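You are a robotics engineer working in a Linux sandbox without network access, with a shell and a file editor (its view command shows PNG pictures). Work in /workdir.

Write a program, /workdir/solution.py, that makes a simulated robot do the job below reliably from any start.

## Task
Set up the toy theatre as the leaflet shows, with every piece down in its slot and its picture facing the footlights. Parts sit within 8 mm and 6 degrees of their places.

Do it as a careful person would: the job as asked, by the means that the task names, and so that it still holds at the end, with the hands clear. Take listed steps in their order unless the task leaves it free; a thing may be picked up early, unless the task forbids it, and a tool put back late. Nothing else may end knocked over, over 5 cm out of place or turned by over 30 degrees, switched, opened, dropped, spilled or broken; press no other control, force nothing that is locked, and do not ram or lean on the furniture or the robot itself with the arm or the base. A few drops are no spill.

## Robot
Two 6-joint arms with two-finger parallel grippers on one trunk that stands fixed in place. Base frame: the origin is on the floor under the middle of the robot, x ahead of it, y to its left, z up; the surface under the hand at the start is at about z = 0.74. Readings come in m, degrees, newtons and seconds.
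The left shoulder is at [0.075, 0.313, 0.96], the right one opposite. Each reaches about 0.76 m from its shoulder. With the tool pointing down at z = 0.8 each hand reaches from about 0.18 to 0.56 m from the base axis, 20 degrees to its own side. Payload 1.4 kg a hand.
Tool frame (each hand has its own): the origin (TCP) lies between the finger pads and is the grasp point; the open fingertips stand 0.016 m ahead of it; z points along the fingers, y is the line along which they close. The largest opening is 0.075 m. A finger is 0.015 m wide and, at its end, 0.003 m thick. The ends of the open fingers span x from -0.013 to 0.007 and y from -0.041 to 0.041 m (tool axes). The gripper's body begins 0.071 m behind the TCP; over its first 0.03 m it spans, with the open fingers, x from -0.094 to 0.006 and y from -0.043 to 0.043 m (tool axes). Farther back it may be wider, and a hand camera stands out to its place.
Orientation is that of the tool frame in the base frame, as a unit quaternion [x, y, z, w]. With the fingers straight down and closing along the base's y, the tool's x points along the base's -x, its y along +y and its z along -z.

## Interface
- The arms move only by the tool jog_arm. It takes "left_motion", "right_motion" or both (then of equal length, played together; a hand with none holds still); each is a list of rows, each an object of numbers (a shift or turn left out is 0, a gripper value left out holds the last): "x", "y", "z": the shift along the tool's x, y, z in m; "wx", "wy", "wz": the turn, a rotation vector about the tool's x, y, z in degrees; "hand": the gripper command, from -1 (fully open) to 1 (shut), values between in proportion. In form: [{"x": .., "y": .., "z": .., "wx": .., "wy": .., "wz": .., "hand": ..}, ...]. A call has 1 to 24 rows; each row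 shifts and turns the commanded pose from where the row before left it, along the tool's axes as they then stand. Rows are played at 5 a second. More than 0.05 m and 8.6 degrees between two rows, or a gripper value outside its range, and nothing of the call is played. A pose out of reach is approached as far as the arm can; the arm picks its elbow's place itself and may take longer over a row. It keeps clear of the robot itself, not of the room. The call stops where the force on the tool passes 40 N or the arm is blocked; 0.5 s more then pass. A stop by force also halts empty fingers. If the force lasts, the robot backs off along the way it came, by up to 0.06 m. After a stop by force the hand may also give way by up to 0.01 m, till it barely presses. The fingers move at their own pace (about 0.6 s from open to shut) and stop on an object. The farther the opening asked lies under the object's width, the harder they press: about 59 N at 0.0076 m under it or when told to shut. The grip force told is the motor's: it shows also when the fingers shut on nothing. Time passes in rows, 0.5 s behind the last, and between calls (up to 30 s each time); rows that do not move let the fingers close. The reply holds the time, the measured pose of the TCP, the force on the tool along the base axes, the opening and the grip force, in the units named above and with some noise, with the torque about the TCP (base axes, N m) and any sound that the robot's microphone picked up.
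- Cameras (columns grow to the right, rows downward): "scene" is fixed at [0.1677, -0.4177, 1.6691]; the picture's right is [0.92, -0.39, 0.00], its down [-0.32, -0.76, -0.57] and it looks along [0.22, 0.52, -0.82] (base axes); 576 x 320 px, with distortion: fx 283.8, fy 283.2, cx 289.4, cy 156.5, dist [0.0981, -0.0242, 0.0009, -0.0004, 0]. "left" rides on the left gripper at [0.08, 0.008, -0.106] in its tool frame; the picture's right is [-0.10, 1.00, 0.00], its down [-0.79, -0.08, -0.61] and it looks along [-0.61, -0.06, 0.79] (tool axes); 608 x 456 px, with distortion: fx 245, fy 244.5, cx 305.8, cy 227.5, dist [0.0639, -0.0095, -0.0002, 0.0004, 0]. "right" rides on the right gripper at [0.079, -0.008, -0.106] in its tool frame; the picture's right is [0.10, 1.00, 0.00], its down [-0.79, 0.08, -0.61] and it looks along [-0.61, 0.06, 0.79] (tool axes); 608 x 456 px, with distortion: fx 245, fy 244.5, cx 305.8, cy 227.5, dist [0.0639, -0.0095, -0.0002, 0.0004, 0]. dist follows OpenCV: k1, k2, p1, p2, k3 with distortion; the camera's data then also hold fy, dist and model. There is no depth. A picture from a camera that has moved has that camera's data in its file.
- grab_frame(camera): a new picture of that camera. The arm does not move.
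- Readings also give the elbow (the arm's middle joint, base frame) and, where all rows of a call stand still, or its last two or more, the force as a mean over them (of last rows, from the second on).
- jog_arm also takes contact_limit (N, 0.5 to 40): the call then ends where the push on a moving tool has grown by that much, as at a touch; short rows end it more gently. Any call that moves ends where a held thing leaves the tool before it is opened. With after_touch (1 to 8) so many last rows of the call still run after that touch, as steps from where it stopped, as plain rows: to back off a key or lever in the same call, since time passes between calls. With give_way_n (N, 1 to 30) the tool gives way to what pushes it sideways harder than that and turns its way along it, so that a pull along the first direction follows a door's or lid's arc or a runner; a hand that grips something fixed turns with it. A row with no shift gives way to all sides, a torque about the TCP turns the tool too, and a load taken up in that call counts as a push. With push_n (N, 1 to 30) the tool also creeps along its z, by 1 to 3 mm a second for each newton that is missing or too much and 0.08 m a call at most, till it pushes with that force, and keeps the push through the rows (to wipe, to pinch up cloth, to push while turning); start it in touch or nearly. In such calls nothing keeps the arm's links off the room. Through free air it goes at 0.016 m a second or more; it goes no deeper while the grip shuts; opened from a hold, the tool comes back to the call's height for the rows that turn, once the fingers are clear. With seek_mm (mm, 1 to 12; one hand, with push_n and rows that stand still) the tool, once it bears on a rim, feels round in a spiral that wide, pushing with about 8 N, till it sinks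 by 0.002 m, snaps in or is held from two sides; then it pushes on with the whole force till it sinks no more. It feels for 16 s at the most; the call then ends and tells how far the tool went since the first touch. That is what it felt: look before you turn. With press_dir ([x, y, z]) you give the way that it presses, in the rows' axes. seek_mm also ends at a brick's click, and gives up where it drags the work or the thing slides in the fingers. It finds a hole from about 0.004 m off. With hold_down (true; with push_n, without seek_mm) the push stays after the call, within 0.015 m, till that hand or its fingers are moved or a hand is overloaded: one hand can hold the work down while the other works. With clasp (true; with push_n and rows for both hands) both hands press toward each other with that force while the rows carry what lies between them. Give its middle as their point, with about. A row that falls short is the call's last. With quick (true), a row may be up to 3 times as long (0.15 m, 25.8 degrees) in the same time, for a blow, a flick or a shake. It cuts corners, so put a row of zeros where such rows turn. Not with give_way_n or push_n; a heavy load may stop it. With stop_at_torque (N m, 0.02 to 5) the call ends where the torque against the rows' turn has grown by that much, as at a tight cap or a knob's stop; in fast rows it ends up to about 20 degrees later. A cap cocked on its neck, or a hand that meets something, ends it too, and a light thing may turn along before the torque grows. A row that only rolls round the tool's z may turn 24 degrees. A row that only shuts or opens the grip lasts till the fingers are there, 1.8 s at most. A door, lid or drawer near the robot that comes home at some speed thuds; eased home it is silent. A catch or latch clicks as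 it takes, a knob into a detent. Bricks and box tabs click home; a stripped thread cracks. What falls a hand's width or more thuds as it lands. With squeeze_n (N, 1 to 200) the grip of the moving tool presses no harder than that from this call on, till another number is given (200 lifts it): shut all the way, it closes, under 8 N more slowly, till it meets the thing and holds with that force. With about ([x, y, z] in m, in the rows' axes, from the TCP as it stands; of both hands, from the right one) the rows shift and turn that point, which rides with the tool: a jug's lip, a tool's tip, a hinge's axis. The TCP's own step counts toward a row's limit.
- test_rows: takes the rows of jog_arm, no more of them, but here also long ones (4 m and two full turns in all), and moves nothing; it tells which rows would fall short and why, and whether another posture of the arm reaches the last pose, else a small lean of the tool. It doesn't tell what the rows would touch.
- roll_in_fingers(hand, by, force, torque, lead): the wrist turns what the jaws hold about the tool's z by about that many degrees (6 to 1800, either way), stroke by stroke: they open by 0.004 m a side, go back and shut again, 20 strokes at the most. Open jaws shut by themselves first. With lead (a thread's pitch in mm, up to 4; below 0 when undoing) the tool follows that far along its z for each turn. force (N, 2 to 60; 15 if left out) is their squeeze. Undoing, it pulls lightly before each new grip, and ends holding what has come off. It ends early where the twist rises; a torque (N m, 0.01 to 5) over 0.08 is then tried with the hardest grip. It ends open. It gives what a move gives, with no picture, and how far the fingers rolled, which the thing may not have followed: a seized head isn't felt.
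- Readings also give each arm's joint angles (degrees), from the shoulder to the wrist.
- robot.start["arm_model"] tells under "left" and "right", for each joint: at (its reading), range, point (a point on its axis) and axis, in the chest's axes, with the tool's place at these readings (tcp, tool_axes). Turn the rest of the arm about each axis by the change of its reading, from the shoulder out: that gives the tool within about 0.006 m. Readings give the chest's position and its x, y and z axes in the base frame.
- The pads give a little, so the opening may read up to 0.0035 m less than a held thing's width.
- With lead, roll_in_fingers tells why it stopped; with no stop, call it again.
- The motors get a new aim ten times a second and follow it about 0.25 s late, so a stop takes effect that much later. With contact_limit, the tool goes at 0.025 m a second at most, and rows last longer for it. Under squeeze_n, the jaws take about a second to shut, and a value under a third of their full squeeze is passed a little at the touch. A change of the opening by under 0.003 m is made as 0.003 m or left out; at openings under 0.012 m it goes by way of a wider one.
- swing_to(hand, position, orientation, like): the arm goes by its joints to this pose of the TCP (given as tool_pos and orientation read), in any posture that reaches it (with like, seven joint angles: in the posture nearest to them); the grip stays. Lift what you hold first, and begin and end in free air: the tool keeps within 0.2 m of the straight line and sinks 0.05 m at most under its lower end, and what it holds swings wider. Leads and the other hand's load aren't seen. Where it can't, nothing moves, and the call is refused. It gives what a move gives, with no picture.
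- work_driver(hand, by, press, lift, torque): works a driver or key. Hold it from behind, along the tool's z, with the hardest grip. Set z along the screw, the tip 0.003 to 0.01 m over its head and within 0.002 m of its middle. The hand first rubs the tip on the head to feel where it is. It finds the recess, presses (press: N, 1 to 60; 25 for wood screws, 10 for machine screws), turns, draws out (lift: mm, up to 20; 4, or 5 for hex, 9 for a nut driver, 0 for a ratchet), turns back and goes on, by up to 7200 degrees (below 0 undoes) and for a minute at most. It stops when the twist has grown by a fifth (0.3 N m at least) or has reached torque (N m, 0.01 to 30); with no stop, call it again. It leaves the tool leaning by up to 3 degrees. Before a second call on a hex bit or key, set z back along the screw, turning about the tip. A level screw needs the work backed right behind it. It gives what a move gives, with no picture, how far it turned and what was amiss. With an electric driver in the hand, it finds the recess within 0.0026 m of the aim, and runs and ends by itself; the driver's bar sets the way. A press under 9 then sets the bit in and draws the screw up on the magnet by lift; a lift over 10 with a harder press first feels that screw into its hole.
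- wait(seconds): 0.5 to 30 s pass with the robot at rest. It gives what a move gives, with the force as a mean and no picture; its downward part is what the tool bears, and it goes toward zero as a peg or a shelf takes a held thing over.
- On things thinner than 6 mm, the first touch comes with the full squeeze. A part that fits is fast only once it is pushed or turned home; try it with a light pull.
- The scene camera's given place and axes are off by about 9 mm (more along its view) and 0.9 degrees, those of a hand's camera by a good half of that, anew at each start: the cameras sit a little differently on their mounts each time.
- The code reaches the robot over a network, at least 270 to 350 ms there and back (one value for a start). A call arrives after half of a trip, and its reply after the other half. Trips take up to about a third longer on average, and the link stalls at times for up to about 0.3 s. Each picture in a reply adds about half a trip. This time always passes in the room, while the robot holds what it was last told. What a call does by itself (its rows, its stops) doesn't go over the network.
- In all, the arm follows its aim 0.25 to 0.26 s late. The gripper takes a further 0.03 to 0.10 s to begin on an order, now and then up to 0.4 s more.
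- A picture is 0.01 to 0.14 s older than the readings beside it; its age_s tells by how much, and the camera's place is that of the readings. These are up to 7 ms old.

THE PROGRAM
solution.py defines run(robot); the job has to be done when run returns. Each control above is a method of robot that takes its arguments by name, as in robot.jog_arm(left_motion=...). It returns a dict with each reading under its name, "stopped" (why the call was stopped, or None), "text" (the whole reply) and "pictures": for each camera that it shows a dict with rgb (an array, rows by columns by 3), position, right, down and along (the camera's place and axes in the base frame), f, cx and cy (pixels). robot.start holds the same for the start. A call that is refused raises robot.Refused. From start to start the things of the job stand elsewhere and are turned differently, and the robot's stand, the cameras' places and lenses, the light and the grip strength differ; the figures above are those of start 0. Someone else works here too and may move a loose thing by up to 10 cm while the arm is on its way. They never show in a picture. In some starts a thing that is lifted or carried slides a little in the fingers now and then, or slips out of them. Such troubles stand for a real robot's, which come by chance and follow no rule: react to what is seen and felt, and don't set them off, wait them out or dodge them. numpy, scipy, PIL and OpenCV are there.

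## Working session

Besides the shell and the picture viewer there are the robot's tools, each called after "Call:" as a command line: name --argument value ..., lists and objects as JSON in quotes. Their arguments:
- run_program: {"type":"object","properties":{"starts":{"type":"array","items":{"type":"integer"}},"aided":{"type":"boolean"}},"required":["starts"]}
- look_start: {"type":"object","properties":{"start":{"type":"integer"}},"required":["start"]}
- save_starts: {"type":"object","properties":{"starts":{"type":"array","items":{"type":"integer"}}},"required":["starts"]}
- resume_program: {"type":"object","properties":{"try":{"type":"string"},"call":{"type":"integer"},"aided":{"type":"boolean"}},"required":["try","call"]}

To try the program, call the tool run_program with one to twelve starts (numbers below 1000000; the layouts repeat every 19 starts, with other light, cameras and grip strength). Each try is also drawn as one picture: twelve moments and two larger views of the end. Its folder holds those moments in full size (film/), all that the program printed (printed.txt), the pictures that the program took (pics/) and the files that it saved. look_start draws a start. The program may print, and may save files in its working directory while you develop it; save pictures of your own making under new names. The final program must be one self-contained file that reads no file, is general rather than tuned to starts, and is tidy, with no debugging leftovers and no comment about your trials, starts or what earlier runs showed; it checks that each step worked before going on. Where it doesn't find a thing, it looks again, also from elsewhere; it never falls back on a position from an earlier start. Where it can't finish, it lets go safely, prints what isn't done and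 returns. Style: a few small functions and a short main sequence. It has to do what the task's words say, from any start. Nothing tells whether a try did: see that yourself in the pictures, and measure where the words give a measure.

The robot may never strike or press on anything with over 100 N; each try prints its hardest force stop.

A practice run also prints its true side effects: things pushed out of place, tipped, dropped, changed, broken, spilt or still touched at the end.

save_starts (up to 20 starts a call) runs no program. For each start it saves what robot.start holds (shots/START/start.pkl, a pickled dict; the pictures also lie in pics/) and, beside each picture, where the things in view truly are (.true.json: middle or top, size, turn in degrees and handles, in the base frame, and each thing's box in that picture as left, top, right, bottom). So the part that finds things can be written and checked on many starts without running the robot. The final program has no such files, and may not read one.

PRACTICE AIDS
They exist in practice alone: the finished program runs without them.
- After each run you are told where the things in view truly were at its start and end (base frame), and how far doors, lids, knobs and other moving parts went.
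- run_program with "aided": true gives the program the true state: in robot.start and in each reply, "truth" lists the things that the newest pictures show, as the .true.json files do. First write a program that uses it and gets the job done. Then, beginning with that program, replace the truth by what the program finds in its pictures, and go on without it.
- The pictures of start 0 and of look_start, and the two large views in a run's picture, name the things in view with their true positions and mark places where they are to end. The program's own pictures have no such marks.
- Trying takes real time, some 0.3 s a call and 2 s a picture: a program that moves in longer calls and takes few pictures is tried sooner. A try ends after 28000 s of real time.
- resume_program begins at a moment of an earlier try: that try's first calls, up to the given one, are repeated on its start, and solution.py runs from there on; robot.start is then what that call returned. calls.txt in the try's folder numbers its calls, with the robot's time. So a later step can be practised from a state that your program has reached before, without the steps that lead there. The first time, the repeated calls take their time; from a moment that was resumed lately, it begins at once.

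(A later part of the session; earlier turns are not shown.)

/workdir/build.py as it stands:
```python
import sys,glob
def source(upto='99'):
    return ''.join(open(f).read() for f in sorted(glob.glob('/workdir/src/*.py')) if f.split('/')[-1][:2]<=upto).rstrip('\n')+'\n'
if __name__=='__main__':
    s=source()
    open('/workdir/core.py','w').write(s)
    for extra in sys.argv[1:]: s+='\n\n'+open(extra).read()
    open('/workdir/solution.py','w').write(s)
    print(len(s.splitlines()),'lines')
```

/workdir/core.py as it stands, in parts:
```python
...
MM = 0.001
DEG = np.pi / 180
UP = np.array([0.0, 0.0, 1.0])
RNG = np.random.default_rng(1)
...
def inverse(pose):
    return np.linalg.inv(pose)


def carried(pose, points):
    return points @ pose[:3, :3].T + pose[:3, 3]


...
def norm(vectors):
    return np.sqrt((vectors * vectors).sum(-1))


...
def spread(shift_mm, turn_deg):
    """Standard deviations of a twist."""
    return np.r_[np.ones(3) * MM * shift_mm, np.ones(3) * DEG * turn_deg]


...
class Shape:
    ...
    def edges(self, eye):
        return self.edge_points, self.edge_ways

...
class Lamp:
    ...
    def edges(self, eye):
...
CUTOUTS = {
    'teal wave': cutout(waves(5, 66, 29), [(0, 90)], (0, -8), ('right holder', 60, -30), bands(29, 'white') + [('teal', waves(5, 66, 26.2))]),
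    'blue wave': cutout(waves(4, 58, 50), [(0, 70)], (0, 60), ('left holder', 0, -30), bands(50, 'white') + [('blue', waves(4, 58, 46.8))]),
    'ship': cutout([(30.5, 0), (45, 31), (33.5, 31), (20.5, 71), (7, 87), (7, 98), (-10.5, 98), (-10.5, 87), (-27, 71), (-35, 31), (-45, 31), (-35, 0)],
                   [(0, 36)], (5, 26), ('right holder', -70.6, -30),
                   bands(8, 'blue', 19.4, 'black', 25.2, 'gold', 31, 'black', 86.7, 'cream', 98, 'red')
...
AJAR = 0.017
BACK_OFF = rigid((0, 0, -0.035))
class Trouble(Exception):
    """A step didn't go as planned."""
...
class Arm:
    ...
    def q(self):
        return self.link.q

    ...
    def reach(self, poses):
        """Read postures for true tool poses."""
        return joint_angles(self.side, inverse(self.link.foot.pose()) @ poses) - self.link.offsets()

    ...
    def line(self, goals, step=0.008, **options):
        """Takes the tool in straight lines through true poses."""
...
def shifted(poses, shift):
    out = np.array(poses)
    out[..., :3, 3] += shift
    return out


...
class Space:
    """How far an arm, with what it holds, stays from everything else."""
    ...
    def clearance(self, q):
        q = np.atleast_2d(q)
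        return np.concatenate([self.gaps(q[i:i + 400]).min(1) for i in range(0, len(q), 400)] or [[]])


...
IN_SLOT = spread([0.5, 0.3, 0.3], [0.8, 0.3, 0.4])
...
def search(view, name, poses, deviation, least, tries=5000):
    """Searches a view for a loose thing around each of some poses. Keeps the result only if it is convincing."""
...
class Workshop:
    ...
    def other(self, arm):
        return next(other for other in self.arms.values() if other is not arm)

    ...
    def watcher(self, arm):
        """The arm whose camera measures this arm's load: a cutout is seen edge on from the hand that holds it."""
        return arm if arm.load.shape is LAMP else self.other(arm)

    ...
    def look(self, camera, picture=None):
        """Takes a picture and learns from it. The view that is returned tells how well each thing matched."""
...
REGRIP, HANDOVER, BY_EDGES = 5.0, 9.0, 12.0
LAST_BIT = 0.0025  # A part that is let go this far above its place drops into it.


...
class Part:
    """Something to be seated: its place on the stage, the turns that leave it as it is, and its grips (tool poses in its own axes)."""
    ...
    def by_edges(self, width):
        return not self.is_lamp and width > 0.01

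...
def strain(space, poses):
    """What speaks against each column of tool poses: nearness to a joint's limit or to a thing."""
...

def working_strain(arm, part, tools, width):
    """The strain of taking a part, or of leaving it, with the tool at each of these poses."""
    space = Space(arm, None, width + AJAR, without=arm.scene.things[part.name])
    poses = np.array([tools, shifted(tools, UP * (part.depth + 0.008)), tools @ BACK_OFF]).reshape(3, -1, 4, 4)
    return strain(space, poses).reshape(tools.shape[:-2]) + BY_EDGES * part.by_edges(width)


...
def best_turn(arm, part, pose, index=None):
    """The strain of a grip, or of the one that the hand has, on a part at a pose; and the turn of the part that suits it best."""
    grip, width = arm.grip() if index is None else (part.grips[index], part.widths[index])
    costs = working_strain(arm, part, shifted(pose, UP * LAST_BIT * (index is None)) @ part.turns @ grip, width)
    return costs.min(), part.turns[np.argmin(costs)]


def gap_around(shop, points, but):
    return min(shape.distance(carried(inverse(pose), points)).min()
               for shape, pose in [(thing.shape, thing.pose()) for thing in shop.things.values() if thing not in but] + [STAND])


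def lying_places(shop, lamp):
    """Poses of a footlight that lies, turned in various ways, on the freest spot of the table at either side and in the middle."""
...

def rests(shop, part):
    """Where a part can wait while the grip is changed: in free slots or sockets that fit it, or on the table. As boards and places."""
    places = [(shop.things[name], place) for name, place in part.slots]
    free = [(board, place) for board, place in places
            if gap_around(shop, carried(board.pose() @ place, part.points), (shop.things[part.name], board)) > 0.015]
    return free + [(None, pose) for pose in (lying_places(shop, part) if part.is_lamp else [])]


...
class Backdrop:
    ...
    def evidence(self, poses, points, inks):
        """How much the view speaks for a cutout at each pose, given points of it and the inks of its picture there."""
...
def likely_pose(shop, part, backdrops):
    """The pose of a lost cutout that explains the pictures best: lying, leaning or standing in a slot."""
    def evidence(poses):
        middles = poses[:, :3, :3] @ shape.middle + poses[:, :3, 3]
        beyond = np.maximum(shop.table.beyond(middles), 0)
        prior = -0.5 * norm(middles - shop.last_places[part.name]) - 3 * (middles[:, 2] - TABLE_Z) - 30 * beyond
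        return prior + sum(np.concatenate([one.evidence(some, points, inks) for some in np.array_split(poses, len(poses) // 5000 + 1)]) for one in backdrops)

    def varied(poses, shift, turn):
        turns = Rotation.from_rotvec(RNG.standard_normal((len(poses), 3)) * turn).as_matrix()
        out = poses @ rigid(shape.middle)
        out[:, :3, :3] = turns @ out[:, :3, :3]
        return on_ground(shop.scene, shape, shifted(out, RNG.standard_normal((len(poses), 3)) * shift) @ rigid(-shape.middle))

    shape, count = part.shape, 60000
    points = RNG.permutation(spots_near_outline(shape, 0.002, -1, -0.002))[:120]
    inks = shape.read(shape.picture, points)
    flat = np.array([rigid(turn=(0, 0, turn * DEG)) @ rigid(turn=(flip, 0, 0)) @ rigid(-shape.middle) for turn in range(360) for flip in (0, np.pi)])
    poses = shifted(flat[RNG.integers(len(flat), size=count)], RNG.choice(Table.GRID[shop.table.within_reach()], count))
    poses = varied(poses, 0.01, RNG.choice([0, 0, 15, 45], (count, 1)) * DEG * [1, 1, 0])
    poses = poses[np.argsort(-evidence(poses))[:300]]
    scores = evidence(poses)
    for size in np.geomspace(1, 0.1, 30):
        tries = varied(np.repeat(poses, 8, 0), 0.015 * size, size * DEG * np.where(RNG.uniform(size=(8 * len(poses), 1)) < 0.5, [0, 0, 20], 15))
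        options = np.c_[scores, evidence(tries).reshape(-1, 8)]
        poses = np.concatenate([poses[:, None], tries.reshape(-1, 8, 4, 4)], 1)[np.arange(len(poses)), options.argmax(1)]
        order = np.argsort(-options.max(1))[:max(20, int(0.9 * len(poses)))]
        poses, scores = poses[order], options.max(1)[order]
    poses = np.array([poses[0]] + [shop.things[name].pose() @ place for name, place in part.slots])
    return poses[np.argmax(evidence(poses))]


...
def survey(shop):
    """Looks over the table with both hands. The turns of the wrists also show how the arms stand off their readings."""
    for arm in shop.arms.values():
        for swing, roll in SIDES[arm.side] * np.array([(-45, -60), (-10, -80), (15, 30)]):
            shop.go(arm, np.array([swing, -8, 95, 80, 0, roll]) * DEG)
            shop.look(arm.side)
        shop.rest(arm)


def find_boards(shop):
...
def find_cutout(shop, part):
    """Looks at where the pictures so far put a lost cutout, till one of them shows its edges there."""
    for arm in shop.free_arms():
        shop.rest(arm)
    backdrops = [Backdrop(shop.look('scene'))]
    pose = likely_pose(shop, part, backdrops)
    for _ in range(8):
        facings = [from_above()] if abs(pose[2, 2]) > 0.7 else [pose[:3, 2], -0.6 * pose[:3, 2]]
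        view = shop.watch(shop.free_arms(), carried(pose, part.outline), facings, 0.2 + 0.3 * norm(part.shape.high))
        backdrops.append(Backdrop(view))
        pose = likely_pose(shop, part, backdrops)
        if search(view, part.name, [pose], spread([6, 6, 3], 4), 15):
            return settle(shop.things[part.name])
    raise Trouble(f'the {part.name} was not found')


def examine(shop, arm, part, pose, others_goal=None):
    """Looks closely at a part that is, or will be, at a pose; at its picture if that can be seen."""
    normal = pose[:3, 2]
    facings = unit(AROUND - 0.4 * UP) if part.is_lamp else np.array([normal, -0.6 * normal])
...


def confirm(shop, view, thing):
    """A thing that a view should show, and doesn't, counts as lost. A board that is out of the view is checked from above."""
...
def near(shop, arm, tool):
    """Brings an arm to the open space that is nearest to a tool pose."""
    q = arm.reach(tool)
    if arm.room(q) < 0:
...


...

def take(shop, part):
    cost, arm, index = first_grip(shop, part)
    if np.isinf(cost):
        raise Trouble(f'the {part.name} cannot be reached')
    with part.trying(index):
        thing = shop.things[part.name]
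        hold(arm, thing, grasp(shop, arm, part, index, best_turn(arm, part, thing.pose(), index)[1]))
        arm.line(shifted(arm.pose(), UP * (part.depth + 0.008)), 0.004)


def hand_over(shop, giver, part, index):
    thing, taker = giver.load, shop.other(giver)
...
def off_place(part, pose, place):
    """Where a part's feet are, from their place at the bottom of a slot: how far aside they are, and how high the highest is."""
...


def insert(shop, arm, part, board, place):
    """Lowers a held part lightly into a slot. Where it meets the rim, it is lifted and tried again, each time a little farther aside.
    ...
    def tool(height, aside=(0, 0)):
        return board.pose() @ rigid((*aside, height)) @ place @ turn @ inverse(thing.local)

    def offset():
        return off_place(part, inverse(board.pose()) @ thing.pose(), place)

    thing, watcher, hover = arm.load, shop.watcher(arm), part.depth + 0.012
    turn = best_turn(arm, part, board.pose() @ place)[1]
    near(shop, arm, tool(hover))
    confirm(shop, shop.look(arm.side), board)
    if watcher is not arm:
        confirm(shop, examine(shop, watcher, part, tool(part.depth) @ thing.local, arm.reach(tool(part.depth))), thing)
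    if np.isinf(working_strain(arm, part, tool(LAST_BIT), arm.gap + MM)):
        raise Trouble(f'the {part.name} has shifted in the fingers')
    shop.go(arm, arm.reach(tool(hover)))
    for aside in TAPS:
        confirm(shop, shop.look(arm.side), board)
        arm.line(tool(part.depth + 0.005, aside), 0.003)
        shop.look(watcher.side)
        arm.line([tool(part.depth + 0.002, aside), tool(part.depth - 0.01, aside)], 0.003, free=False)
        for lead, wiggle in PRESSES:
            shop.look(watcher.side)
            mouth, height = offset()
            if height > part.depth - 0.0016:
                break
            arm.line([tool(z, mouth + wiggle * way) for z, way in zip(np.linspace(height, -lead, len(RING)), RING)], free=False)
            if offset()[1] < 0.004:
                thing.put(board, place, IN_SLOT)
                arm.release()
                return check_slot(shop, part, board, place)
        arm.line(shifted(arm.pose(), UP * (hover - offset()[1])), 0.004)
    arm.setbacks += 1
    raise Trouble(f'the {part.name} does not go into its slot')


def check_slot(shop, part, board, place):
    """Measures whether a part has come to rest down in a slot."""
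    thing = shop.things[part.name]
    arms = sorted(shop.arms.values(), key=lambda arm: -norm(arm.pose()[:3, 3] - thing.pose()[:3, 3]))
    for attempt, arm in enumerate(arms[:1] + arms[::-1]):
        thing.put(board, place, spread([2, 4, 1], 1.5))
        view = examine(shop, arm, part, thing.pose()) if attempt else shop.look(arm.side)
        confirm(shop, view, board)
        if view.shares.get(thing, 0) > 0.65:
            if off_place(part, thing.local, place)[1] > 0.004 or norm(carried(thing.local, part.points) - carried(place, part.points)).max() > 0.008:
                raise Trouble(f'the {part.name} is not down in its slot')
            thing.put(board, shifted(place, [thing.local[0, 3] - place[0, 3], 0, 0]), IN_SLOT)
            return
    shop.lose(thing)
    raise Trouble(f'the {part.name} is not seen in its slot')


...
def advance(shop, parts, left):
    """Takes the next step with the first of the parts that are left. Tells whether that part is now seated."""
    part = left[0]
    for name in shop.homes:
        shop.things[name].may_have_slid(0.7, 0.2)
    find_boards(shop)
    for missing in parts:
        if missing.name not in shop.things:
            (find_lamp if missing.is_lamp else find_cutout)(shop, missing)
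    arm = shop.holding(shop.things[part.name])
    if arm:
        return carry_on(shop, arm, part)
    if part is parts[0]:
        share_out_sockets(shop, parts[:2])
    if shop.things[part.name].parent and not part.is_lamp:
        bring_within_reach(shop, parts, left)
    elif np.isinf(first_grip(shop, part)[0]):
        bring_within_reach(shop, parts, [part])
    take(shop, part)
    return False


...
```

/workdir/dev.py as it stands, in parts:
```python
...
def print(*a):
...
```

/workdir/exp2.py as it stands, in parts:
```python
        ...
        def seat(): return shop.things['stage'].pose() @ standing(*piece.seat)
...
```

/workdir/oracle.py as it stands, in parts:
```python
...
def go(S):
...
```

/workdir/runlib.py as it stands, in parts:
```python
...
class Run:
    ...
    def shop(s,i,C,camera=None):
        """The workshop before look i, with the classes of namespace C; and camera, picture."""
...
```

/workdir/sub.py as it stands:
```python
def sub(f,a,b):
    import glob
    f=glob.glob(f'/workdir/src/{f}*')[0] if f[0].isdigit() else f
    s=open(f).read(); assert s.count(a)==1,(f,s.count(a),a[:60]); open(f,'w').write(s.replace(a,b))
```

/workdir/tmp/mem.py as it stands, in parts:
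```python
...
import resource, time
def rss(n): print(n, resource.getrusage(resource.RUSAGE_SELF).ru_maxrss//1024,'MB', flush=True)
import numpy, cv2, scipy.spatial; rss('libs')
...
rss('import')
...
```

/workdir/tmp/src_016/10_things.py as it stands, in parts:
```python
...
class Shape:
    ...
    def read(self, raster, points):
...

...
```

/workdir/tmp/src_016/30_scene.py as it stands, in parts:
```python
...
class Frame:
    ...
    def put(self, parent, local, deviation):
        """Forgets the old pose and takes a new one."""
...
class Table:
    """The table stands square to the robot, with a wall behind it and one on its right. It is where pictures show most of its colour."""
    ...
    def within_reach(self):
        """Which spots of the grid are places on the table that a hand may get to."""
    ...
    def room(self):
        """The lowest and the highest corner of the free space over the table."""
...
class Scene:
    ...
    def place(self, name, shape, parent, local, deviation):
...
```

```bash
cd /workdir && sed -n '95,283p' src/40_vision.py
```

```text
    def judge(self, fit, least):
        """Accepts a fit in which a least share of the edges match; of any other it only notes that share."""
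        self.shares[fit.edges.things[0]] = fit.share
        if fit.share > least:
            self.accept(fit)

    def steps_near(self, reach):
        """For each direction and tone, and for steps in any tone, the strongest step of that kind within some pixels."""
        if reach not in self.maps:
            soft = cv2.GaussianBlur(self.tones, (0, 0), 0.8)
            across, down = (cv2.Sobel(soft, cv2.CV_32F, *order, scale=1 / 8) * self.clear[..., None] for order in ((1, 0), (0, 1)))
            size = across ** 2 + down ** 2 + 1e-9
            disc = cv2.getStructuringElement(cv2.MORPH_ELLIPSE, (2 * reach + 1,) * 2)
            maps = []
            for angle in np.arange(DIRECTIONS) * 2 * np.pi / DIRECTIONS:
                step = across * np.float32(np.cos(angle)) + down * np.float32(np.sin(angle))
                step *= step ** 2 / size > 0.8
                kinds = np.uint8(np.clip(np.dstack([step, cv2.transform(np.abs(step), np.ones((1, 3)))]) * 1000, 0, 255))
                maps.append(np.moveaxis(cv2.dilate(kinds, disc), -1, 0).reshape(4, -1))
            self.maps[reach] = np.array(maps).ravel()
        return self.maps[reach]


class Edges:
    """Points on the edges of some things that a view should show, with the steps in tone expected across them.

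    Between bare wood and metal the light decides the step. Such edges are `plain`: any sharp step will do for them.
    """

    def __init__(self, view, things, spacing=3.0):
        self.view, self.things, self.scene = view, things, view.frame.scene
        lines = [thing.shape.edges((inverse(thing.pose()) @ view.frame.pose())[:3, 3]) for thing in things]
        self.owner = np.concatenate([np.full(len(points), i) for i, (points, _) in enumerate(lines)])
        self.own_points, ways = (np.vstack(x) for x in zip(*lines))
        points = self.points()
        self.spots = view.project(points)
        course = view.project(self.points(ways * 0.001)) - self.spots
        self.normals = unit(course[:, ::-1] * [1, -1])
        self.steps, self.plain, self.weights = np.zeros((len(points), 7, 3)), np.zeros(len(points), bool), np.zeros(len(points))
        seen = (points[:, 2] > 0.03) & view.shows(self.spots)
        self.keep(seen & (np.diff(np.floor(np.cumsum(norm(course) * seen) / spacing), prepend=0) > 0))
        if len(self.owner):
            self.expect()

    def __len__(self):
        return len(self.owner)

    def keep(self, chosen):
        for name in ('owner', 'own_points', 'spots', 'normals', 'steps', 'plain', 'weights'):
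            setattr(self, name, getattr(self, name)[chosen])

    def points(self, shift=0):
        """The points in the camera's axes, as things stand now."""
        back = inverse(self.view.frame.pose())
        poses = np.array([back @ thing.pose() for thing in self.things])[self.owner]
        return np.einsum('nij,nj->ni', poses[:, :3, :3], self.own_points + shift) + poses[:, :3, 3]

    def inks(self):
        """The inks across each edge, and whether the edge itself is in plain sight."""
        rays = self.view.rays(self.spots[:, None] + PROFILE[:, None] * self.normals[:, None])
        depth, ink = (x.reshape(len(self), -1) for x in self.scene.cast(self.view.frame.pose()[:3, 3], rays))
        own = self.points()[:, 2]
        return ink, (depth[:, 3:5].max(1) > own * 0.985) & (depth[:, 3:5].min(1) > own * 0.95)

    def expect(self):
        ink, in_sight = self.inks()
        grey = PALETTE[ink] @ np.array([[0.3], [0.59], [0.11]])
        colours = blurred(grey, 0.85) + blurred(PALETTE[ink] - grey, 1.4)
        self.steps = np.diff(tones(colours), axis=1) * np.exp(-np.arange(-3, 4) ** 2 / 10)[:, None]
        shiny = np.array([thing.shape is LAMP for thing in self.things])[self.owner]
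        self.plain = np.isin(ink, UNPAINTED).all(1) | (ink == INK['unknown']).any(1) | shiny
        self.weights = np.where(self.plain, 0.5, np.clip(norm(self.steps[:, 3]) / 0.12, 0, 1) ** 2)
        self.keep(in_sight & (ink[:, 3] != ink[:, 4]) & (self.weights > 0.06))

    def drift(self):
        """How each point moves in the camera's axes, and its spot in the picture, with the scene's errors."""
        camera, points = self.view.frame.pose(), self.points()
        against = self.view.frame.twists()
        twists = np.array([adjoint(inverse(camera)) @ (thing.twists() - against) for thing in self.things])[self.owner]
        moves = twists[:, :3] + np.cross(twists[:, 3:], points[:, :, None], axis=1)
        slopes = moves[:, :2] - (points[:, :2] / points[:, 2:])[..., None] * moves[:, 2:]
        return moves, slopes * (self.view.focal / points[:, 2:])[..., None]

    def match(self, reach):
        """For each point: how far along its normal the expected step lies in the picture, and whether it was found."""
        spots = self.view.project(self.points())
        offsets = np.arange(-reach - 4.5, reach + 5)
        line = spots[:, None] + offsets[:, None] * self.normals[:, None]
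        aside = self.normals[:, None, ::-1] * [1, -1]
        steps = np.diff(sum(pick(self.view.tones, line + k * aside) for k in (-1, 0, 1)) / 3, axis=1)
        windows = np.lib.stride_tricks.sliding_window_view(steps, 7, axis=1)
        size = (self.steps ** 2).sum((1, 2))[:, None] + 1e-12
        gain = np.einsum('nsct,ntc->ns', windows, self.steps) / size
        likeness = gain / np.sqrt((windows ** 2 @ np.exp(-np.arange(-3, 4) ** 2 / 5)).sum(2) / size + 0.08)
        middle = windows[self.plain][..., 3]
        sharp = np.clip((windows[self.plain] @ SHARP_STEP * unit(middle)).sum(-1), 0, 1.5 * norm(middle))
        gain[self.plain], likeness[self.plain] = sharp, sharp / (sharp + 0.012)
        before, at, after = gain[:, :-2], gain[:, 1:-1], gain[:, 2:]
        shifts = np.arange(-reach, reach + 1)
        merit = np.where((at >= before) & (at >= after) & (at < 4), likeness[:, 1:-1], 0)
        best = np.arange(len(self)), np.argmax(merit - 0.25 * np.abs(shifts) / reach, 1)
        fine = 0.5 * (after - before)[best] / np.maximum((2 * at - before - after)[best], 1e-6)
        return shifts[best[1]] + np.clip(fine, -1, 1), merit[best] > 0.68


class FingerEdges(Edges):
    """The outline of a camera's own open fingers."""

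    def inks(self):
        return np.tile(np.where(PROFILE > 0, INK['pine'], INK['finger']), (len(self), 1)), np.ones(len(self), bool)


def hunt(edges, tries=1500, count=1):
    """Corrections, among those that the uncertainty allows, under which the edges fall near steps of their kind."""
    scene, view = edges.scene, edges.view
    few = RNG.permutation(len(edges))[:160]
    points, steps = edges.points()[few], np.c_[edges.steps[few, 3] * ~edges.plain[few, None], 0.09 * edges.plain[few]]
    moves, slopes = (x[few] for x in edges.drift())
    sizes, ways = np.linalg.eigh(scene.covariance)
    root = ways * np.sqrt(np.maximum(sizes, 0))
    _, pixels, modes = np.linalg.svd(slopes.reshape(-1, len(root)) @ root / np.sqrt(len(few)), full_matrices=False)
    modes, pixels = root @ modes[pixels > 0.7].T, pixels[pixels > 0.7]
    if not len(pixels) or pixels[0] < 1.2:
        return [0 * scene.error]
    moves = np.float32(moves @ modes).reshape(-1, len(pixels)).T
    heading = np.arctan2(edges.normals[few, 1], edges.normals[few, 0])[:, None] + np.pi * (steps < 0)
    layers = (np.round(heading * DIRECTIONS / (2 * np.pi)).astype(np.int32) % DIRECTIONS * 4 + np.arange(4)) * view.clear.size
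    enough = np.float32(np.minimum(450 * np.abs(steps), 150) + 1)
    weights = np.float32(steps ** 2 / (steps ** 2).sum(1, keepdims=True) / enough)
    guesses = RNG.standard_normal((tries, len(pixels)))
    for reach in [r for r in (7, 7, 4, 4, 2, 2) if r < 1.7 * pixels[0] or r == 2]:
        cells = view.cells(view.project(np.float32(points) + (np.float32(guesses) @ moves).reshape(len(guesses), -1, 3)))
        found = (np.minimum(view.steps_near(reach)[cells[..., None] + layers], enough) * weights).sum(2)
        scores = ((found - 0.35) * view.clear.ravel()[cells]) @ edges.weights[few] / edges.weights[few].sum() - 0.003 * (guesses ** 2).sum(1)
        ranked = guesses[np.argsort(-scores)]
        best = ranked[:40]
        guesses = np.vstack([best, np.repeat(best, 20, 0) + RNG.standard_normal((800, len(pixels))) * np.minimum(0.6, 0.6 * reach / pixels)])
    chosen = []
    for guess in ranked[:200]:
        if len(chosen) < count and all(norm((guess - other) * pixels) > 8 for other in chosen):
            chosen.append(guess)
    return [modes @ guess for guess in chosen]


def refine(view, things, start, kind=Edges):
    """Fits things to a view from a trial correction on. Tells how many of their edge points then match; absorbs nothing."""
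    scene = view.frame.scene
    scene.error, fit = start, None
    for reaches in ((5, 3), (3, 2, 2)):
        edges = kind(view, things)
        if len(edges) < 12:
            fit = None
            break
        for reach in reaches:
            shifts, found = edges.match(reach)
            slopes = np.einsum('na,nas->ns', edges.normals, edges.drift()[1])
            noise = 1 + edges.plain + (0.7 * MM * view.focal[0] / edges.points()[:, 2]) ** 2
            error = scene.error
            for _ in range(3):
                left = shifts - slopes @ (error - scene.error)
                error, covariance = scene.solve(slopes, shifts, found / noise / (1 + (left / (0.45 * reach)) ** 2) ** 2)
            scene.error = error
        fit = SimpleNamespace(error=error, covariance=covariance, edges=edges, good=found & (np.abs(left) < 0.7 + 0.3 * np.sqrt(noise)))
        fit.share, fit.merit = np.average(fit.good, weights=edges.weights), (fit.good - 0.35) @ edges.weights
    scene.error = 0 * start
    return fit


def best_fit(view, things, tries=1500, count=1, kind=Edges):
    edges = kind(view, things)
    if len(edges) < 12:
        return None
    fits = [refine(view, things, start, kind) for start in hunt(edges, tries, count)]
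    return max((fit for fit in fits if fit), key=lambda fit: fit.merit, default=None)


def best_match(view, thing, axes, doubts, enough):
    """Fits a thing under growing doubts about its pose, till a share of its edges match. To have moved farther takes more proof."""
    scene = view.frame.scene
    before, best = scene.state(), None
    for deviation in doubts:
        if best is None or best.share < enough:
            thing.doubt(deviation, axes)
            fit = best_fit(view, scene.with_riders(thing), count=3 if deviation.any() else 1)
            scene.restore(before)
            if fit and (best is None or fit.merit > best.merit + 3 + 0.1 * fit.edges.weights.sum()):
                best = fit
    return best
```

```bash
cd /workdir && python3 - <<'E'
s=open('tmp/mem.py').read()
s=s.replace("def rss(n): print(n, resource.getrusage(resource.RUSAGE_SELF).ru_maxrss//1024,'MB', flush=True)","import tracemalloc; tracemalloc.start()\ndef rss(n): c,p=tracemalloc.get_traced_memory(); print(n,'now',c>>20,'peak',p>>20,'rss',resource.getrusage(resource.RUSAGE_SELF).ru_maxrss//1024, flush=True); tracemalloc.reset_peak()")
open('tmp/mem.py','w').write(s)
E
python3 tmp/mem.py; sed -n '1,140p' src/10_things.py | grep -v "^$" | cut -c1-170
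```

```text
libs now 24 peak 24 rss 97
import now 120 peak 253 rss 363
shop now 156 peak 157 rss 363
parts now 157 peak 214 rss 363
look now 176 peak 209 rss 363
backdrop now 186 peak 200 rss 363
likely now 186 peak 655 rss 785
viewpoint now 186 peak 206 rss 785
costs now 186 peak 188 rss 785
H now 189 peak 216 rss 785
costs lamp now 189 peak 194 rss 785
H lamp now 189 peak 193 rss 785
meeting now 189 peak 271 rss 785
first look now 189 peak 257 rss 785
# ---------------------------------------------------------------- drawings of the things
COLOURS = dict(
    outside=(0, 0, 0), unknown=(0, 0, 0), table=(198, 130, 62), pine=(200, 160, 100), pine_side=(147, 105, 60), oak=(188, 140, 86),
    oak_side=(104, 60, 28), hole=(64, 40, 20), ply=(190, 148, 90), ply_rim=(199, 158, 97), finger=(45, 42, 40),
    brass=(140, 88, 18), brass_top=(170, 135, 45), bulb=(195, 180, 135), paper=(220, 210, 190),
    blue=(48, 68, 92), teal=(48, 94, 78), green=(73, 98, 42), olive=(102, 79, 37), brown=(130, 80, 38), bark=(73, 49, 23),
    grey=(134, 120, 96), slate=(74, 65, 49), black=(55, 37, 26), red=(133, 40, 31), gold=(176, 130, 52),
    white=(204, 190, 160), cream=(203, 180, 136), sea=(63, 89, 91), hill=(106, 110, 88), sun=(209, 173, 78),
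    cloud=(212, 200, 173), haze=(187, 168, 132), mist=(159, 161, 144), air=(119, 143, 151))
BLENDING = ('haze', 'mist', 'air')
INK = {name: i for i, name in enumerate(COLOURS)}
PALETTE = np.array(list(COLOURS.values()), np.float32)
UNPAINTED = [INK[name] for name in ('table', 'pine', 'pine_side', 'oak', 'ply', 'ply_rim', 'brass', 'brass_top')]
TABLE_Z = 0.74
TAB_DEPTH = 22
SLOT_WIDTH = 5.6
def box(left, right, low, high):
    return [(left, low), (right, low), (right, high), (left, high)]
def mirrored(half):
    return half + [(-x, y) for x, y in half[::-1] if x]
def oval(x, y, half_width, half_height):
    angles = np.arange(24) * np.pi / 12
    return list(zip(x + half_width * np.cos(angles), y + half_height * np.sin(angles)))
def waves(count, half_width, height):
    steps = np.arange(4 * count + 1)
    crest = zip(half_width * (1 - steps / (2 * count)), height - 8.5 * np.abs(np.sin(np.pi * steps / 4)))
    return [(half_width, 0), *crest, (-half_width, 0)]
def bands(*tops_and_inks):
    """Level stripes of paint, from the bottom up."""
    tops = [0, *tops_and_inks[::2]]
    return [(ink, box(-200, 200, low, high)) for low, high, ink in zip(tops, tops[1:], tops_and_inks[1::2])]
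def along_lines(starts, ends, step=0.001):
    """Evenly spaced points on straight lines, and the direction of each."""
    counts = np.maximum(np.round(norm(ends - starts) / step).astype(int), 1)
    line = np.repeat(np.arange(len(starts)), counts)
    part = np.concatenate([(np.arange(n) + 0.5) / n for n in counts])
    return starts[line] + part[:, None] * (ends - starts)[line], unit(ends - starts)[line]
def outside_both(a, b):
    """Distance from a corner, given the distances from its two square sides."""
    return np.hypot(np.maximum(a, 0), np.maximum(b, 0)) + np.minimum(np.maximum(a, b), 0)
class Shape:
    """An outline in x and y, drawn out along z from `back` to `front`, with paint on its front."""
    CELL = 0.25 * MM
    def __init__(self, outline, back, front, ground, rim, paint=()):
        self.outline = np.array(outline, float) * MM
        self.back, self.front, self.ground, self.rim = back * MM, front * MM, INK[ground], INK[rim]
        self.low = np.r_[self.outline.min(0), self.back]
        self.high = np.r_[self.outline.max(0), self.front]
        self.origin = self.low[:2] - 0.03
        self.picture = np.zeros(((self.high[:2] + 0.03 - self.origin) / self.CELL).astype(int)[::-1], np.uint8)
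        self._fill(self.outline, self.ground)
        inside = (self.picture > 0).astype(np.uint8)
        patches = [np.array(patch, float) * MM for _, patch in paint]
        for (ink, _), patch in zip(paint, patches):
            self._fill(patch, INK[ink])
        self.picture *= inside
        self.middle = np.r_[self.origin + self.CELL * np.argwhere(inside).mean(0)[::-1], (self.back + self.front) / 2]
        self.field = self.CELL * (cv2.distanceTransform(1 - inside, cv2.DIST_L2, 5) - cv2.distanceTransform(inside, cv2.DIST_L2, 5))
        self.edge_points, self.edge_ways = self._edges([patch for (ink, _), patch in zip(paint, patches) if ink not in BLENDING])
    def _fill(self, polygon, ink):
        cells = ((polygon - self.origin) / self.CELL - 0.5) * 16
        cv2.fillPoly(self.picture, [np.round(cells).astype(np.int32)], ink, shift=4)
    def _edges(self, patches):
        def at(polygon, z):
            return np.c_[polygon, np.full(len(polygon), z)]
        faces = [self.front] if self.front - self.back > 0.01 else [self.front, self.back]
        points, ways = along_lines(np.vstack([at(self.outline, z) for z in faces]), np.vstack([at(np.roll(self.outline, 1, 0), z) for z in faces]))
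        for patch in patches:
            more, more_ways = along_lines(at(patch, self.front), at(np.roll(patch, 1, 0), self.front))
            keep = self.read(self.field, more) < -0.001
            points, ways = np.vstack([points, more[keep]]), np.vstack([ways, more_ways[keep]])
        _, first = np.unique(np.round(points / (0.2 * MM)), axis=0, return_index=True)
        first.sort()
        return points[first], ways[first]
    def read(self, raster, points):
        cells = ((points[..., :2] - self.origin) / self.CELL).astype(int)
        return raster[np.clip(cells[..., 1], 0, raster.shape[0] - 1), np.clip(cells[..., 0], 0, raster.shape[1] - 1)]
    def distance(self, points):
        """How far points (own axes) are from the shape; below zero inside it."""
        near = np.clip(points[..., :2], self.origin, self.high[:2] + 0.03)
        aside = self.read(self.field, near) + 0.7 * norm(points[..., :2] - near)
        return outside_both(aside, np.maximum(points[..., 2] - self.front, self.back - points[..., 2]))
    def edges(self, eye):
        return self.edge_points, self.edge_ways
    def balls(self):
        ring = np.c_[self.outline, np.full(len(self.outline), (self.back + self.front) / 2)]
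        points = along_lines(ring, np.roll(ring, 1, 0))[0][::9]
        return points, np.full(len(points), (self.front - self.back) / 2)
    def hit(self, eye, rays):
        """Where rays (own axes) first meet the shape: the multiple of each ray, and the ink there."""
        depth, ink = np.full(len(rays), np.inf), np.zeros(len(rays), int)
        rays = np.where(np.abs(rays) < 1e-9, 1e-9, rays)
        a, b = (self.low - eye) / rays, (self.high - eye) / rays
        near = np.flatnonzero(np.maximum(np.minimum(a, b).max(1), 0) <= np.maximum(a, b).min(1))
        rays = rays[near]
        start = self.outline - eye[:2]
        side = np.roll(self.outline, 1, 0) - self.outline
        slant = rays[:, :1] * side[:, 1] - rays[:, 1:2] * side[:, 0] + 1e-15
        reach = (start[:, 0] * side[:, 1] - start[:, 1] * side[:, 0]) / slant
        part = (start[:, 0] * rays[:, 1:2] - start[:, 1] * rays[:, :1]) / slant
        z = eye[2] + reach * rays[:, 2:]
        to_rim = np.where((part >= 0) & (part <= 1) & (z >= self.back) & (z <= self.front) & (reach > 0), reach, np.inf).min(1)
        from_front = eye[2] > self.front
        to_face = ((self.front if from_front else self.back) - eye[2]) / rays[:, 2]
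        face_ink = self.read(self.picture, eye + to_face[:, None] * rays)
        to_face[(face_ink == 0) | (to_face <= 0)] = np.inf
        depth[near] = np.minimum(to_rim, to_face)
        ink[near] = np.where(to_face < to_rim, face_ink if from_front else self.ground, self.rim)
        return depth, ink
class Lamp:
    """A footlight: a bulb on a barrel on a peg, all round the y axis."""
```

```bash
cd /workdir && python3 - <<'E'
from sub import sub
sub('80','''def rests(shop, part):
    """Where a part can wait while the grip is changed: in free slots or sockets that fit it, or on the table. As boards and places."""
    places = [(shop.things[name], place) for name, place in part.slots]
    free = [(board, place) for board, place in places
            if gap_around(shop, carried(board.pose() @ place, part.points), (shop.things[part.name], board)) > 0.015]
    return free + [(None, pose) for pose in (lying_places(shop, part) if part.is_lamp else [])]
''','''def free_slots(shop, part):
    places = [(shop.things[name], place) for name, place in part.slots]
    return [(board, place) for board, place in places
            if gap_around(shop, carried(board.pose() @ place, part.points), (shop.things.get(part.name), board)) > 0.015]


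def rests(shop, part):
    """Where a part can wait while the grip is changed: in a slot or socket, or on the table. As boards and places on them."""
    return free_slots(shop, part) + [(None, pose) for pose in (lying_places(shop, part) if part.is_lamp else [])]
''')
sub('84','''    """The pose of a lost cutout that explains the pictures best: lying, leaning or standing in a slot."""''','''    """The pose of a lost cutout, lying or leaning, that explains the pictures best."""''')
sub('84','''        return prior + sum(np.concatenate([one.evidence(some, points, inks) for some in np.array_split(poses, len(poses) // 5000 + 1)]) for one in backdrops)
''','''        return prior + sum(backdrop.evidence(poses, points, inks) for backdrop in backdrops)
''')
sub('84','''    shape, count = part.shape, 60000
''','''    def guesses(count):
        poses = shifted(flat[RNG.integers(len(flat), size=count)], RNG.choice(Table.GRID[shop.table.within_reach()], count))
        poses = varied(poses, 0.01, RNG.choice([0, 0, 15, 45], (count, 1)) * DEG * [1, 1, 0])
        return poses[np.argsort(-evidence(poses))[:25]]

    shape = part.shape
''')
sub('84','''    poses = shifted(flat[RNG.integers(len(flat), size=count)], RNG.choice(Table.GRID[shop.table.within_reach()], count))
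    poses = varied(poses, 0.01, RNG.choice([0, 0, 15, 45], (count, 1)) * DEG * [1, 1, 0])
    poses = poses[np.argsort(-evidence(poses))[:300]]
    scores''','''    poses = np.vstack([guesses(5000) for _ in range(12)])
    scores''')
sub('84','''    poses = np.array([poses[0]] + [shop.things[name].pose() @ place for name, place in part.slots])
    return poses[np.argmax(evidence(poses))]
''','''    return poses[0]
''')
sub('85','''    """Looks at where the pictures so far put a lost cutout, till one of them shows its edges there."""
''','''    """Looks for a lost cutout in the slots close by, then where the pictures so far put it, till one of them shows its edges."""
''')
sub('85','''    pose = likely_pose(shop, part, backdrops)
    for _ in range(8):''','''    slots = [board.pose() @ place for board, place in free_slots(shop, part)]
    slots = [pose for pose in slots if norm(carried(pose, part.shape.middle) - shop.last_places[part.name]) < 0.11]
    pose = slots[0] if slots else likely_pose(shop, part, backdrops)
    for _ in range(8):''')
sub('85','''search(view, part.name, [pose], spread([6, 6, 3], 4), 15)''','''search(view, part.name, [pose] + slots, spread([6, 6, 3], 4), 15)''')
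sub('90','''        arm.line(shifted(arm.pose(), UP * (part.depth + 0.008)), 0.004)


def hand_over''','''        lift(shop, arm, part.depth + 0.008)


def hand_over''')
sub('90','''def take(shop, part):''','''def lift(shop, arm, least):
    """Raises a load straight up: by a least height, and by more where there is room, since the arm sags and the load may tilt."""
    poses = np.array([shifted(arm.pose(), UP * (least + more)) for more in np.arange(7) * 0.004])
    free = (arm.room(arm.reach(poses)) > DEG) & (Space(arm, shop.other(arm)).clearance(arm.reach(poses)) > 1.5 * MM)
    goal = poses[np.argmin(np.r_[free[1:], False])]
    for _ in range(2):
        if goal[2, 3] - arm.pose()[2, 3] > 0.005:
            arm.line(goal, 0.005)


def take(shop, part):''')
sub('90','''    near(shop, arm, tool(hover))
    confirm(shop, shop.look(arm.side), board)
    if watcher is not arm:
        confirm(shop, examine(shop, watcher, part, tool(part.depth) @ thing.local, arm.reach(tool(part.depth))), thing)
''','''    near(shop, arm, tool(hover))
    view = shop.look(arm.side)
    if watcher is not arm:
        view = examine(shop, watcher, part, tool(part.depth) @ thing.local, arm.reach(tool(part.depth)))
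        confirm(shop, view, thing)
    confirm(shop, view, board)
''')
sub('90','''        confirm(shop, shop.look(arm.side), board)
        arm.line(tool(part.depth + 0.005, aside), 0.003)
        shop.look(watcher.side)
''','''        shop.look(arm.side)
        arm.line(tool(part.depth + 0.005, aside), 0.003)
        confirm(shop, shop.look(watcher.side), board)
''')
sub('90','''        arm.line(shifted(arm.pose(), UP * (hover - offset()[1])), 0.004)
    arm.setbacks += 1
''','''        arm.line(shifted(arm.pose(), UP * (hover - offset()[1])), 0.004)
    arm.setbacks += 1
''')
sub('90','''def check_slot(shop, part, board, place):''','''def sits_in(shop, part, board, place):
    """Tells whether a part, as last seen, is down in a slot; if so, it goes with that board from now on."""
    thing = shop.things[part.name]
    local = inverse(board.pose()) @ thing.pose()
    if off_place(part, local, place)[1] > 0.004 or norm(carried(local, part.points) - carried(place, part.points)).max() > 0.008:
        return False
    thing.put(board, shifted(place, [local[0, 3] - place[0, 3], 0, 0]), IN_SLOT)
    return True


def check_slot(shop, part, board, place):''')
sub('90','''            if off_place(part, thing.local, place)[1] > 0.004 or norm(carried(thing.local, part.points) - carried(place, part.points)).max() > 0.008:
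                raise Trouble(f'the {part.name} is not down in its slot')
            thing.put(board, shifted(place, [thing.local[0, 3] - place[0, 3], 0, 0]), IN_SLOT)
            return
''','''            if sits_in(shop, part, board, place):
                return
            raise Trouble(f'the {part.name} is not down in its slot')
''')
sub('99','''            (find_lamp if missing.is_lamp else find_cutout)(shop, missing)
''','''            (find_lamp if missing.is_lamp else find_cutout)(shop, missing)
            any(sits_in(shop, missing, *slot) for slot in free_slots(shop, missing))
''')
sub('99','''    if part is parts[0]:
''','''    if sits_in(shop, part, shop.things['stage'], part.seat):
        check_slot(shop, part, shop.things['stage'], part.seat)
        return True
    if part is parts[0]:
''')
E
grep -n "def put" -A12 src/30_scene.py; awk -F'[][ ]' '$2>=296 && $2<=312' runs/017_start12/dev.txt | grep -v off_pl | cut -c1-200
```

```text
35:    def put(self, parent, local, deviation):
36-        """Forgets the old pose and takes a new one."""
37-        self.parent, self.local = parent, local
38-        self.scene.covariance[self.part] = self.scene.covariance[:, self.part] = 0
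39-        self.doubt(deviation)
40-
41-    def hang_on(self, parent):
42-        """Keeps the pose, and what is known about it, under a new parent."""
43-        pose, twists = self.pose(), self.twists()
44-        change = np.eye(len(self.scene.error))
45-        change[self.part] = adjoint(inverse(pose)) @ (twists - (parent.twists() if parent else 0))
46-        self.scene.covariance = change @ self.scene.covariance @ change.T
47-        self.parent, self.local = parent, inverse(parent.pose()) @ pose if parent else pose
[296 774s] look left left ho:0.95 leaflet:1.00 
[298 777s] look left left ho:0.91 leaflet:1.00 
[299 780s]   line left miss [-0.6  0.1 -1.2] [0.4 0.2 0.3] F [2.2, -2.1, 1.5]
[300 782s]   got [-0.6  0.   1.2  0.   0.2  0. ] gap 0.0045
[300 782s] HOLD left sky [-40. 151.   0.]
[301 785s]   line left miss [-0.8 -1.4 -0.8] [ 0.2 -0.1  0.2] F [0.8, -1.3, -2.7]
[301 785s] INSERT  left sky stage [ 0. 96.  0.]
[304 798s] look left stage:0.84 right h:1.00 leaflet:0.86  grip[0. 0. 0. 0. 0. 0.] seat[-9.5 41.4  4.  -1.   1.6 -1.1]
[306 805s] look right right h:0.96 stage:0.85 leaflet:0.78 sky:0.90  grip[-0.3 -0.1 -1.8 -0.2 -0.2  0. ] seat[-7.5 40.6  3.5 -0.8  1.7 -0.9]
[306 805s] PRINT sky: the sky has shifted in the fingers
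[307 808s] INSERT  left sky left holder [ 0. 90.  0.]
[310 820s] look left left ho:1.00 leaflet:1.00  grip[-0.3 -0.1 -1.8 -0.2 -0.2  0. ] seat[-6.2 45.8  1.1 -0.6  0.3 -0.6]
```

```bash
cd /workdir && python3 build.py dev.py && cat > tmp/s1.py <<'E'
import sys; sys.path.insert(0,'/workdir')
import core, numpy as np
np.set_printoptions(precision=1,suppress=True,linewidth=200)
from core import *
from runlib import Run
for run,idx,side in (('017_start12',(304,306),'left'),('017_start7',(498,500),'right')):
  R=Run(run)
  for i in idx:
    shop,cam,pic=R.shop(i,vars(core)); shop.look(cam,pic)
    arm=shop.arms[side]; th=arm.load; part=Part('sky',CUTOUTS['sky'].seat)
    tool=shop.things['stage'].pose()@part.seat@inverse(th.local)
    poses=np.array([tool,shifted(tool,UP*.03),tool@BACK_OFF]); q=arm.reach(poses)
    sp=Space(arm,None,arm.gap+MM+AJAR,without=th)
    print(run,i,'room',np.degrees(arm.room(q)),'clear',sp.clearance(q)*1000,np.degrees(q[0]))
E
python3 tmp/s1.py
```

```text
2379 lines
017_start12 304 room [13.7  6.2  3.8] clear [11.5 33.8 33.3] [ -2.9  54.1  49.6  70.  -39.4 -91.5]
017_start12 306 room [12.6  5.   2.5] clear [12.9 35.1 34.5] [ -2.7  54.5  48.6  71.  -39.1 -91.2]
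017_start7 498 room [  3.4 -14.2 -14.2] clear [34.  34.4 34.7] [  7.7  62.1  31.4  61.5  66.8 -76. ]
017_start7 500 room [  9.9  -7.2 -14.2] clear [31.  39.1 34.7] [  7.4  59.5  38.   57.7  67.4 -75.7]
```

```bash
cd /workdir && python3 - <<'E'
from sub import sub
sub('80','''LAST_BIT = 0.0025  # A part that is let go this far above its place drops into it.
''','''LEEWAY = 0.0025
''')
sub('80','''def working_strain(arm, part, tools, width):
    """The strain of taking a part, or of leaving it, with the tool at each of these poses."""
    space = Space(arm, None, width + AJAR, without=arm.scene.things[part.name])
    poses = np.array([tools, shifted(tools, UP * (part.depth + 0.008)), tools @ BACK_OFF]).reshape(3, -1, 4, 4)
    return strain(space, poses).reshape(tools.shape[:-2]) + BY_EDGES * part.by_edges(width)
''','''def working_strain(arm, part, tools, width, leeway=0):
    """The strain of taking a part, or of leaving it, with the tool at each of these poses.

    A grip that a hand already has gets some leeway: the part may drop the last bit, and the hand needs less room to come and go.
    """
    space = Space(arm, None, width + AJAR, without=arm.scene.things[part.name])
    poses = [shifted(tools, UP * leeway), shifted(tools, UP * (part.depth + 0.008 - 2 * leeway)), tools @ shifted(BACK_OFF, 6 * leeway * UP)]
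    return strain(space, np.reshape(poses, (3, -1, 4, 4))).reshape(tools.shape[:-2]) + BY_EDGES * part.by_edges(width)
''')
sub('80','''working_strain(arm, part, shifted(pose, UP * LAST_BIT * (index is None)) @ part.turns @ grip, width)''','''working_strain(arm, part, pose @ part.turns @ grip, width, LEEWAY * (index is None))''')
sub('90','''working_strain(arm, part, tool(LAST_BIT), arm.gap + MM)''','''working_strain(arm, part, tool(0), arm.gap + MM, LEEWAY)''')
E
python3 build.py dev.py && timeout 580 python3 oracle.py 7 12 15 3 | grep -v calls | cut -c1-250
```

```text
2382 lines
== 7 []: HAND_OVER right sky 442 | HAND_OVER right arch 551 | REST left castle stage [-100. -36. 0.] | REST right castle right holder [-71. -30. 0.] | REST right lighthouse right holder [-71. -30. 0.] | REST right tree stage [-100. -36. 0.]
   [291] The theatre is set up.
== 12 []: REST right lighthouse stage [100. -36. 0.] | REST left sky left holder [ 0. 90. 0.]
   [228] The theatre is set up.
== 15 []: HAND_OVER left first footlight 33 | REST right lighthouse right holder [-71. -30. 0.] | REST left tree stage [100. -36. 0.] | REST left sky left holder [ 0. 90. 0.]
   [157] tree: no free way for the right arm
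   [233] The theatre is set up.
== 3 []: SLIDE right holder [ 415. -200. 772.] right ship 274 | SLIDE left holder [509. 416. 772.] left blue wave 57 | HAND_OVER left sky 441 | REST left castle right holder [-71. -30. 0.] | REST right castle right holder [-71. -30. 0.] | REST right 
   [274] arch: no free way for the right arm
   [295] The theatre is set up.
```

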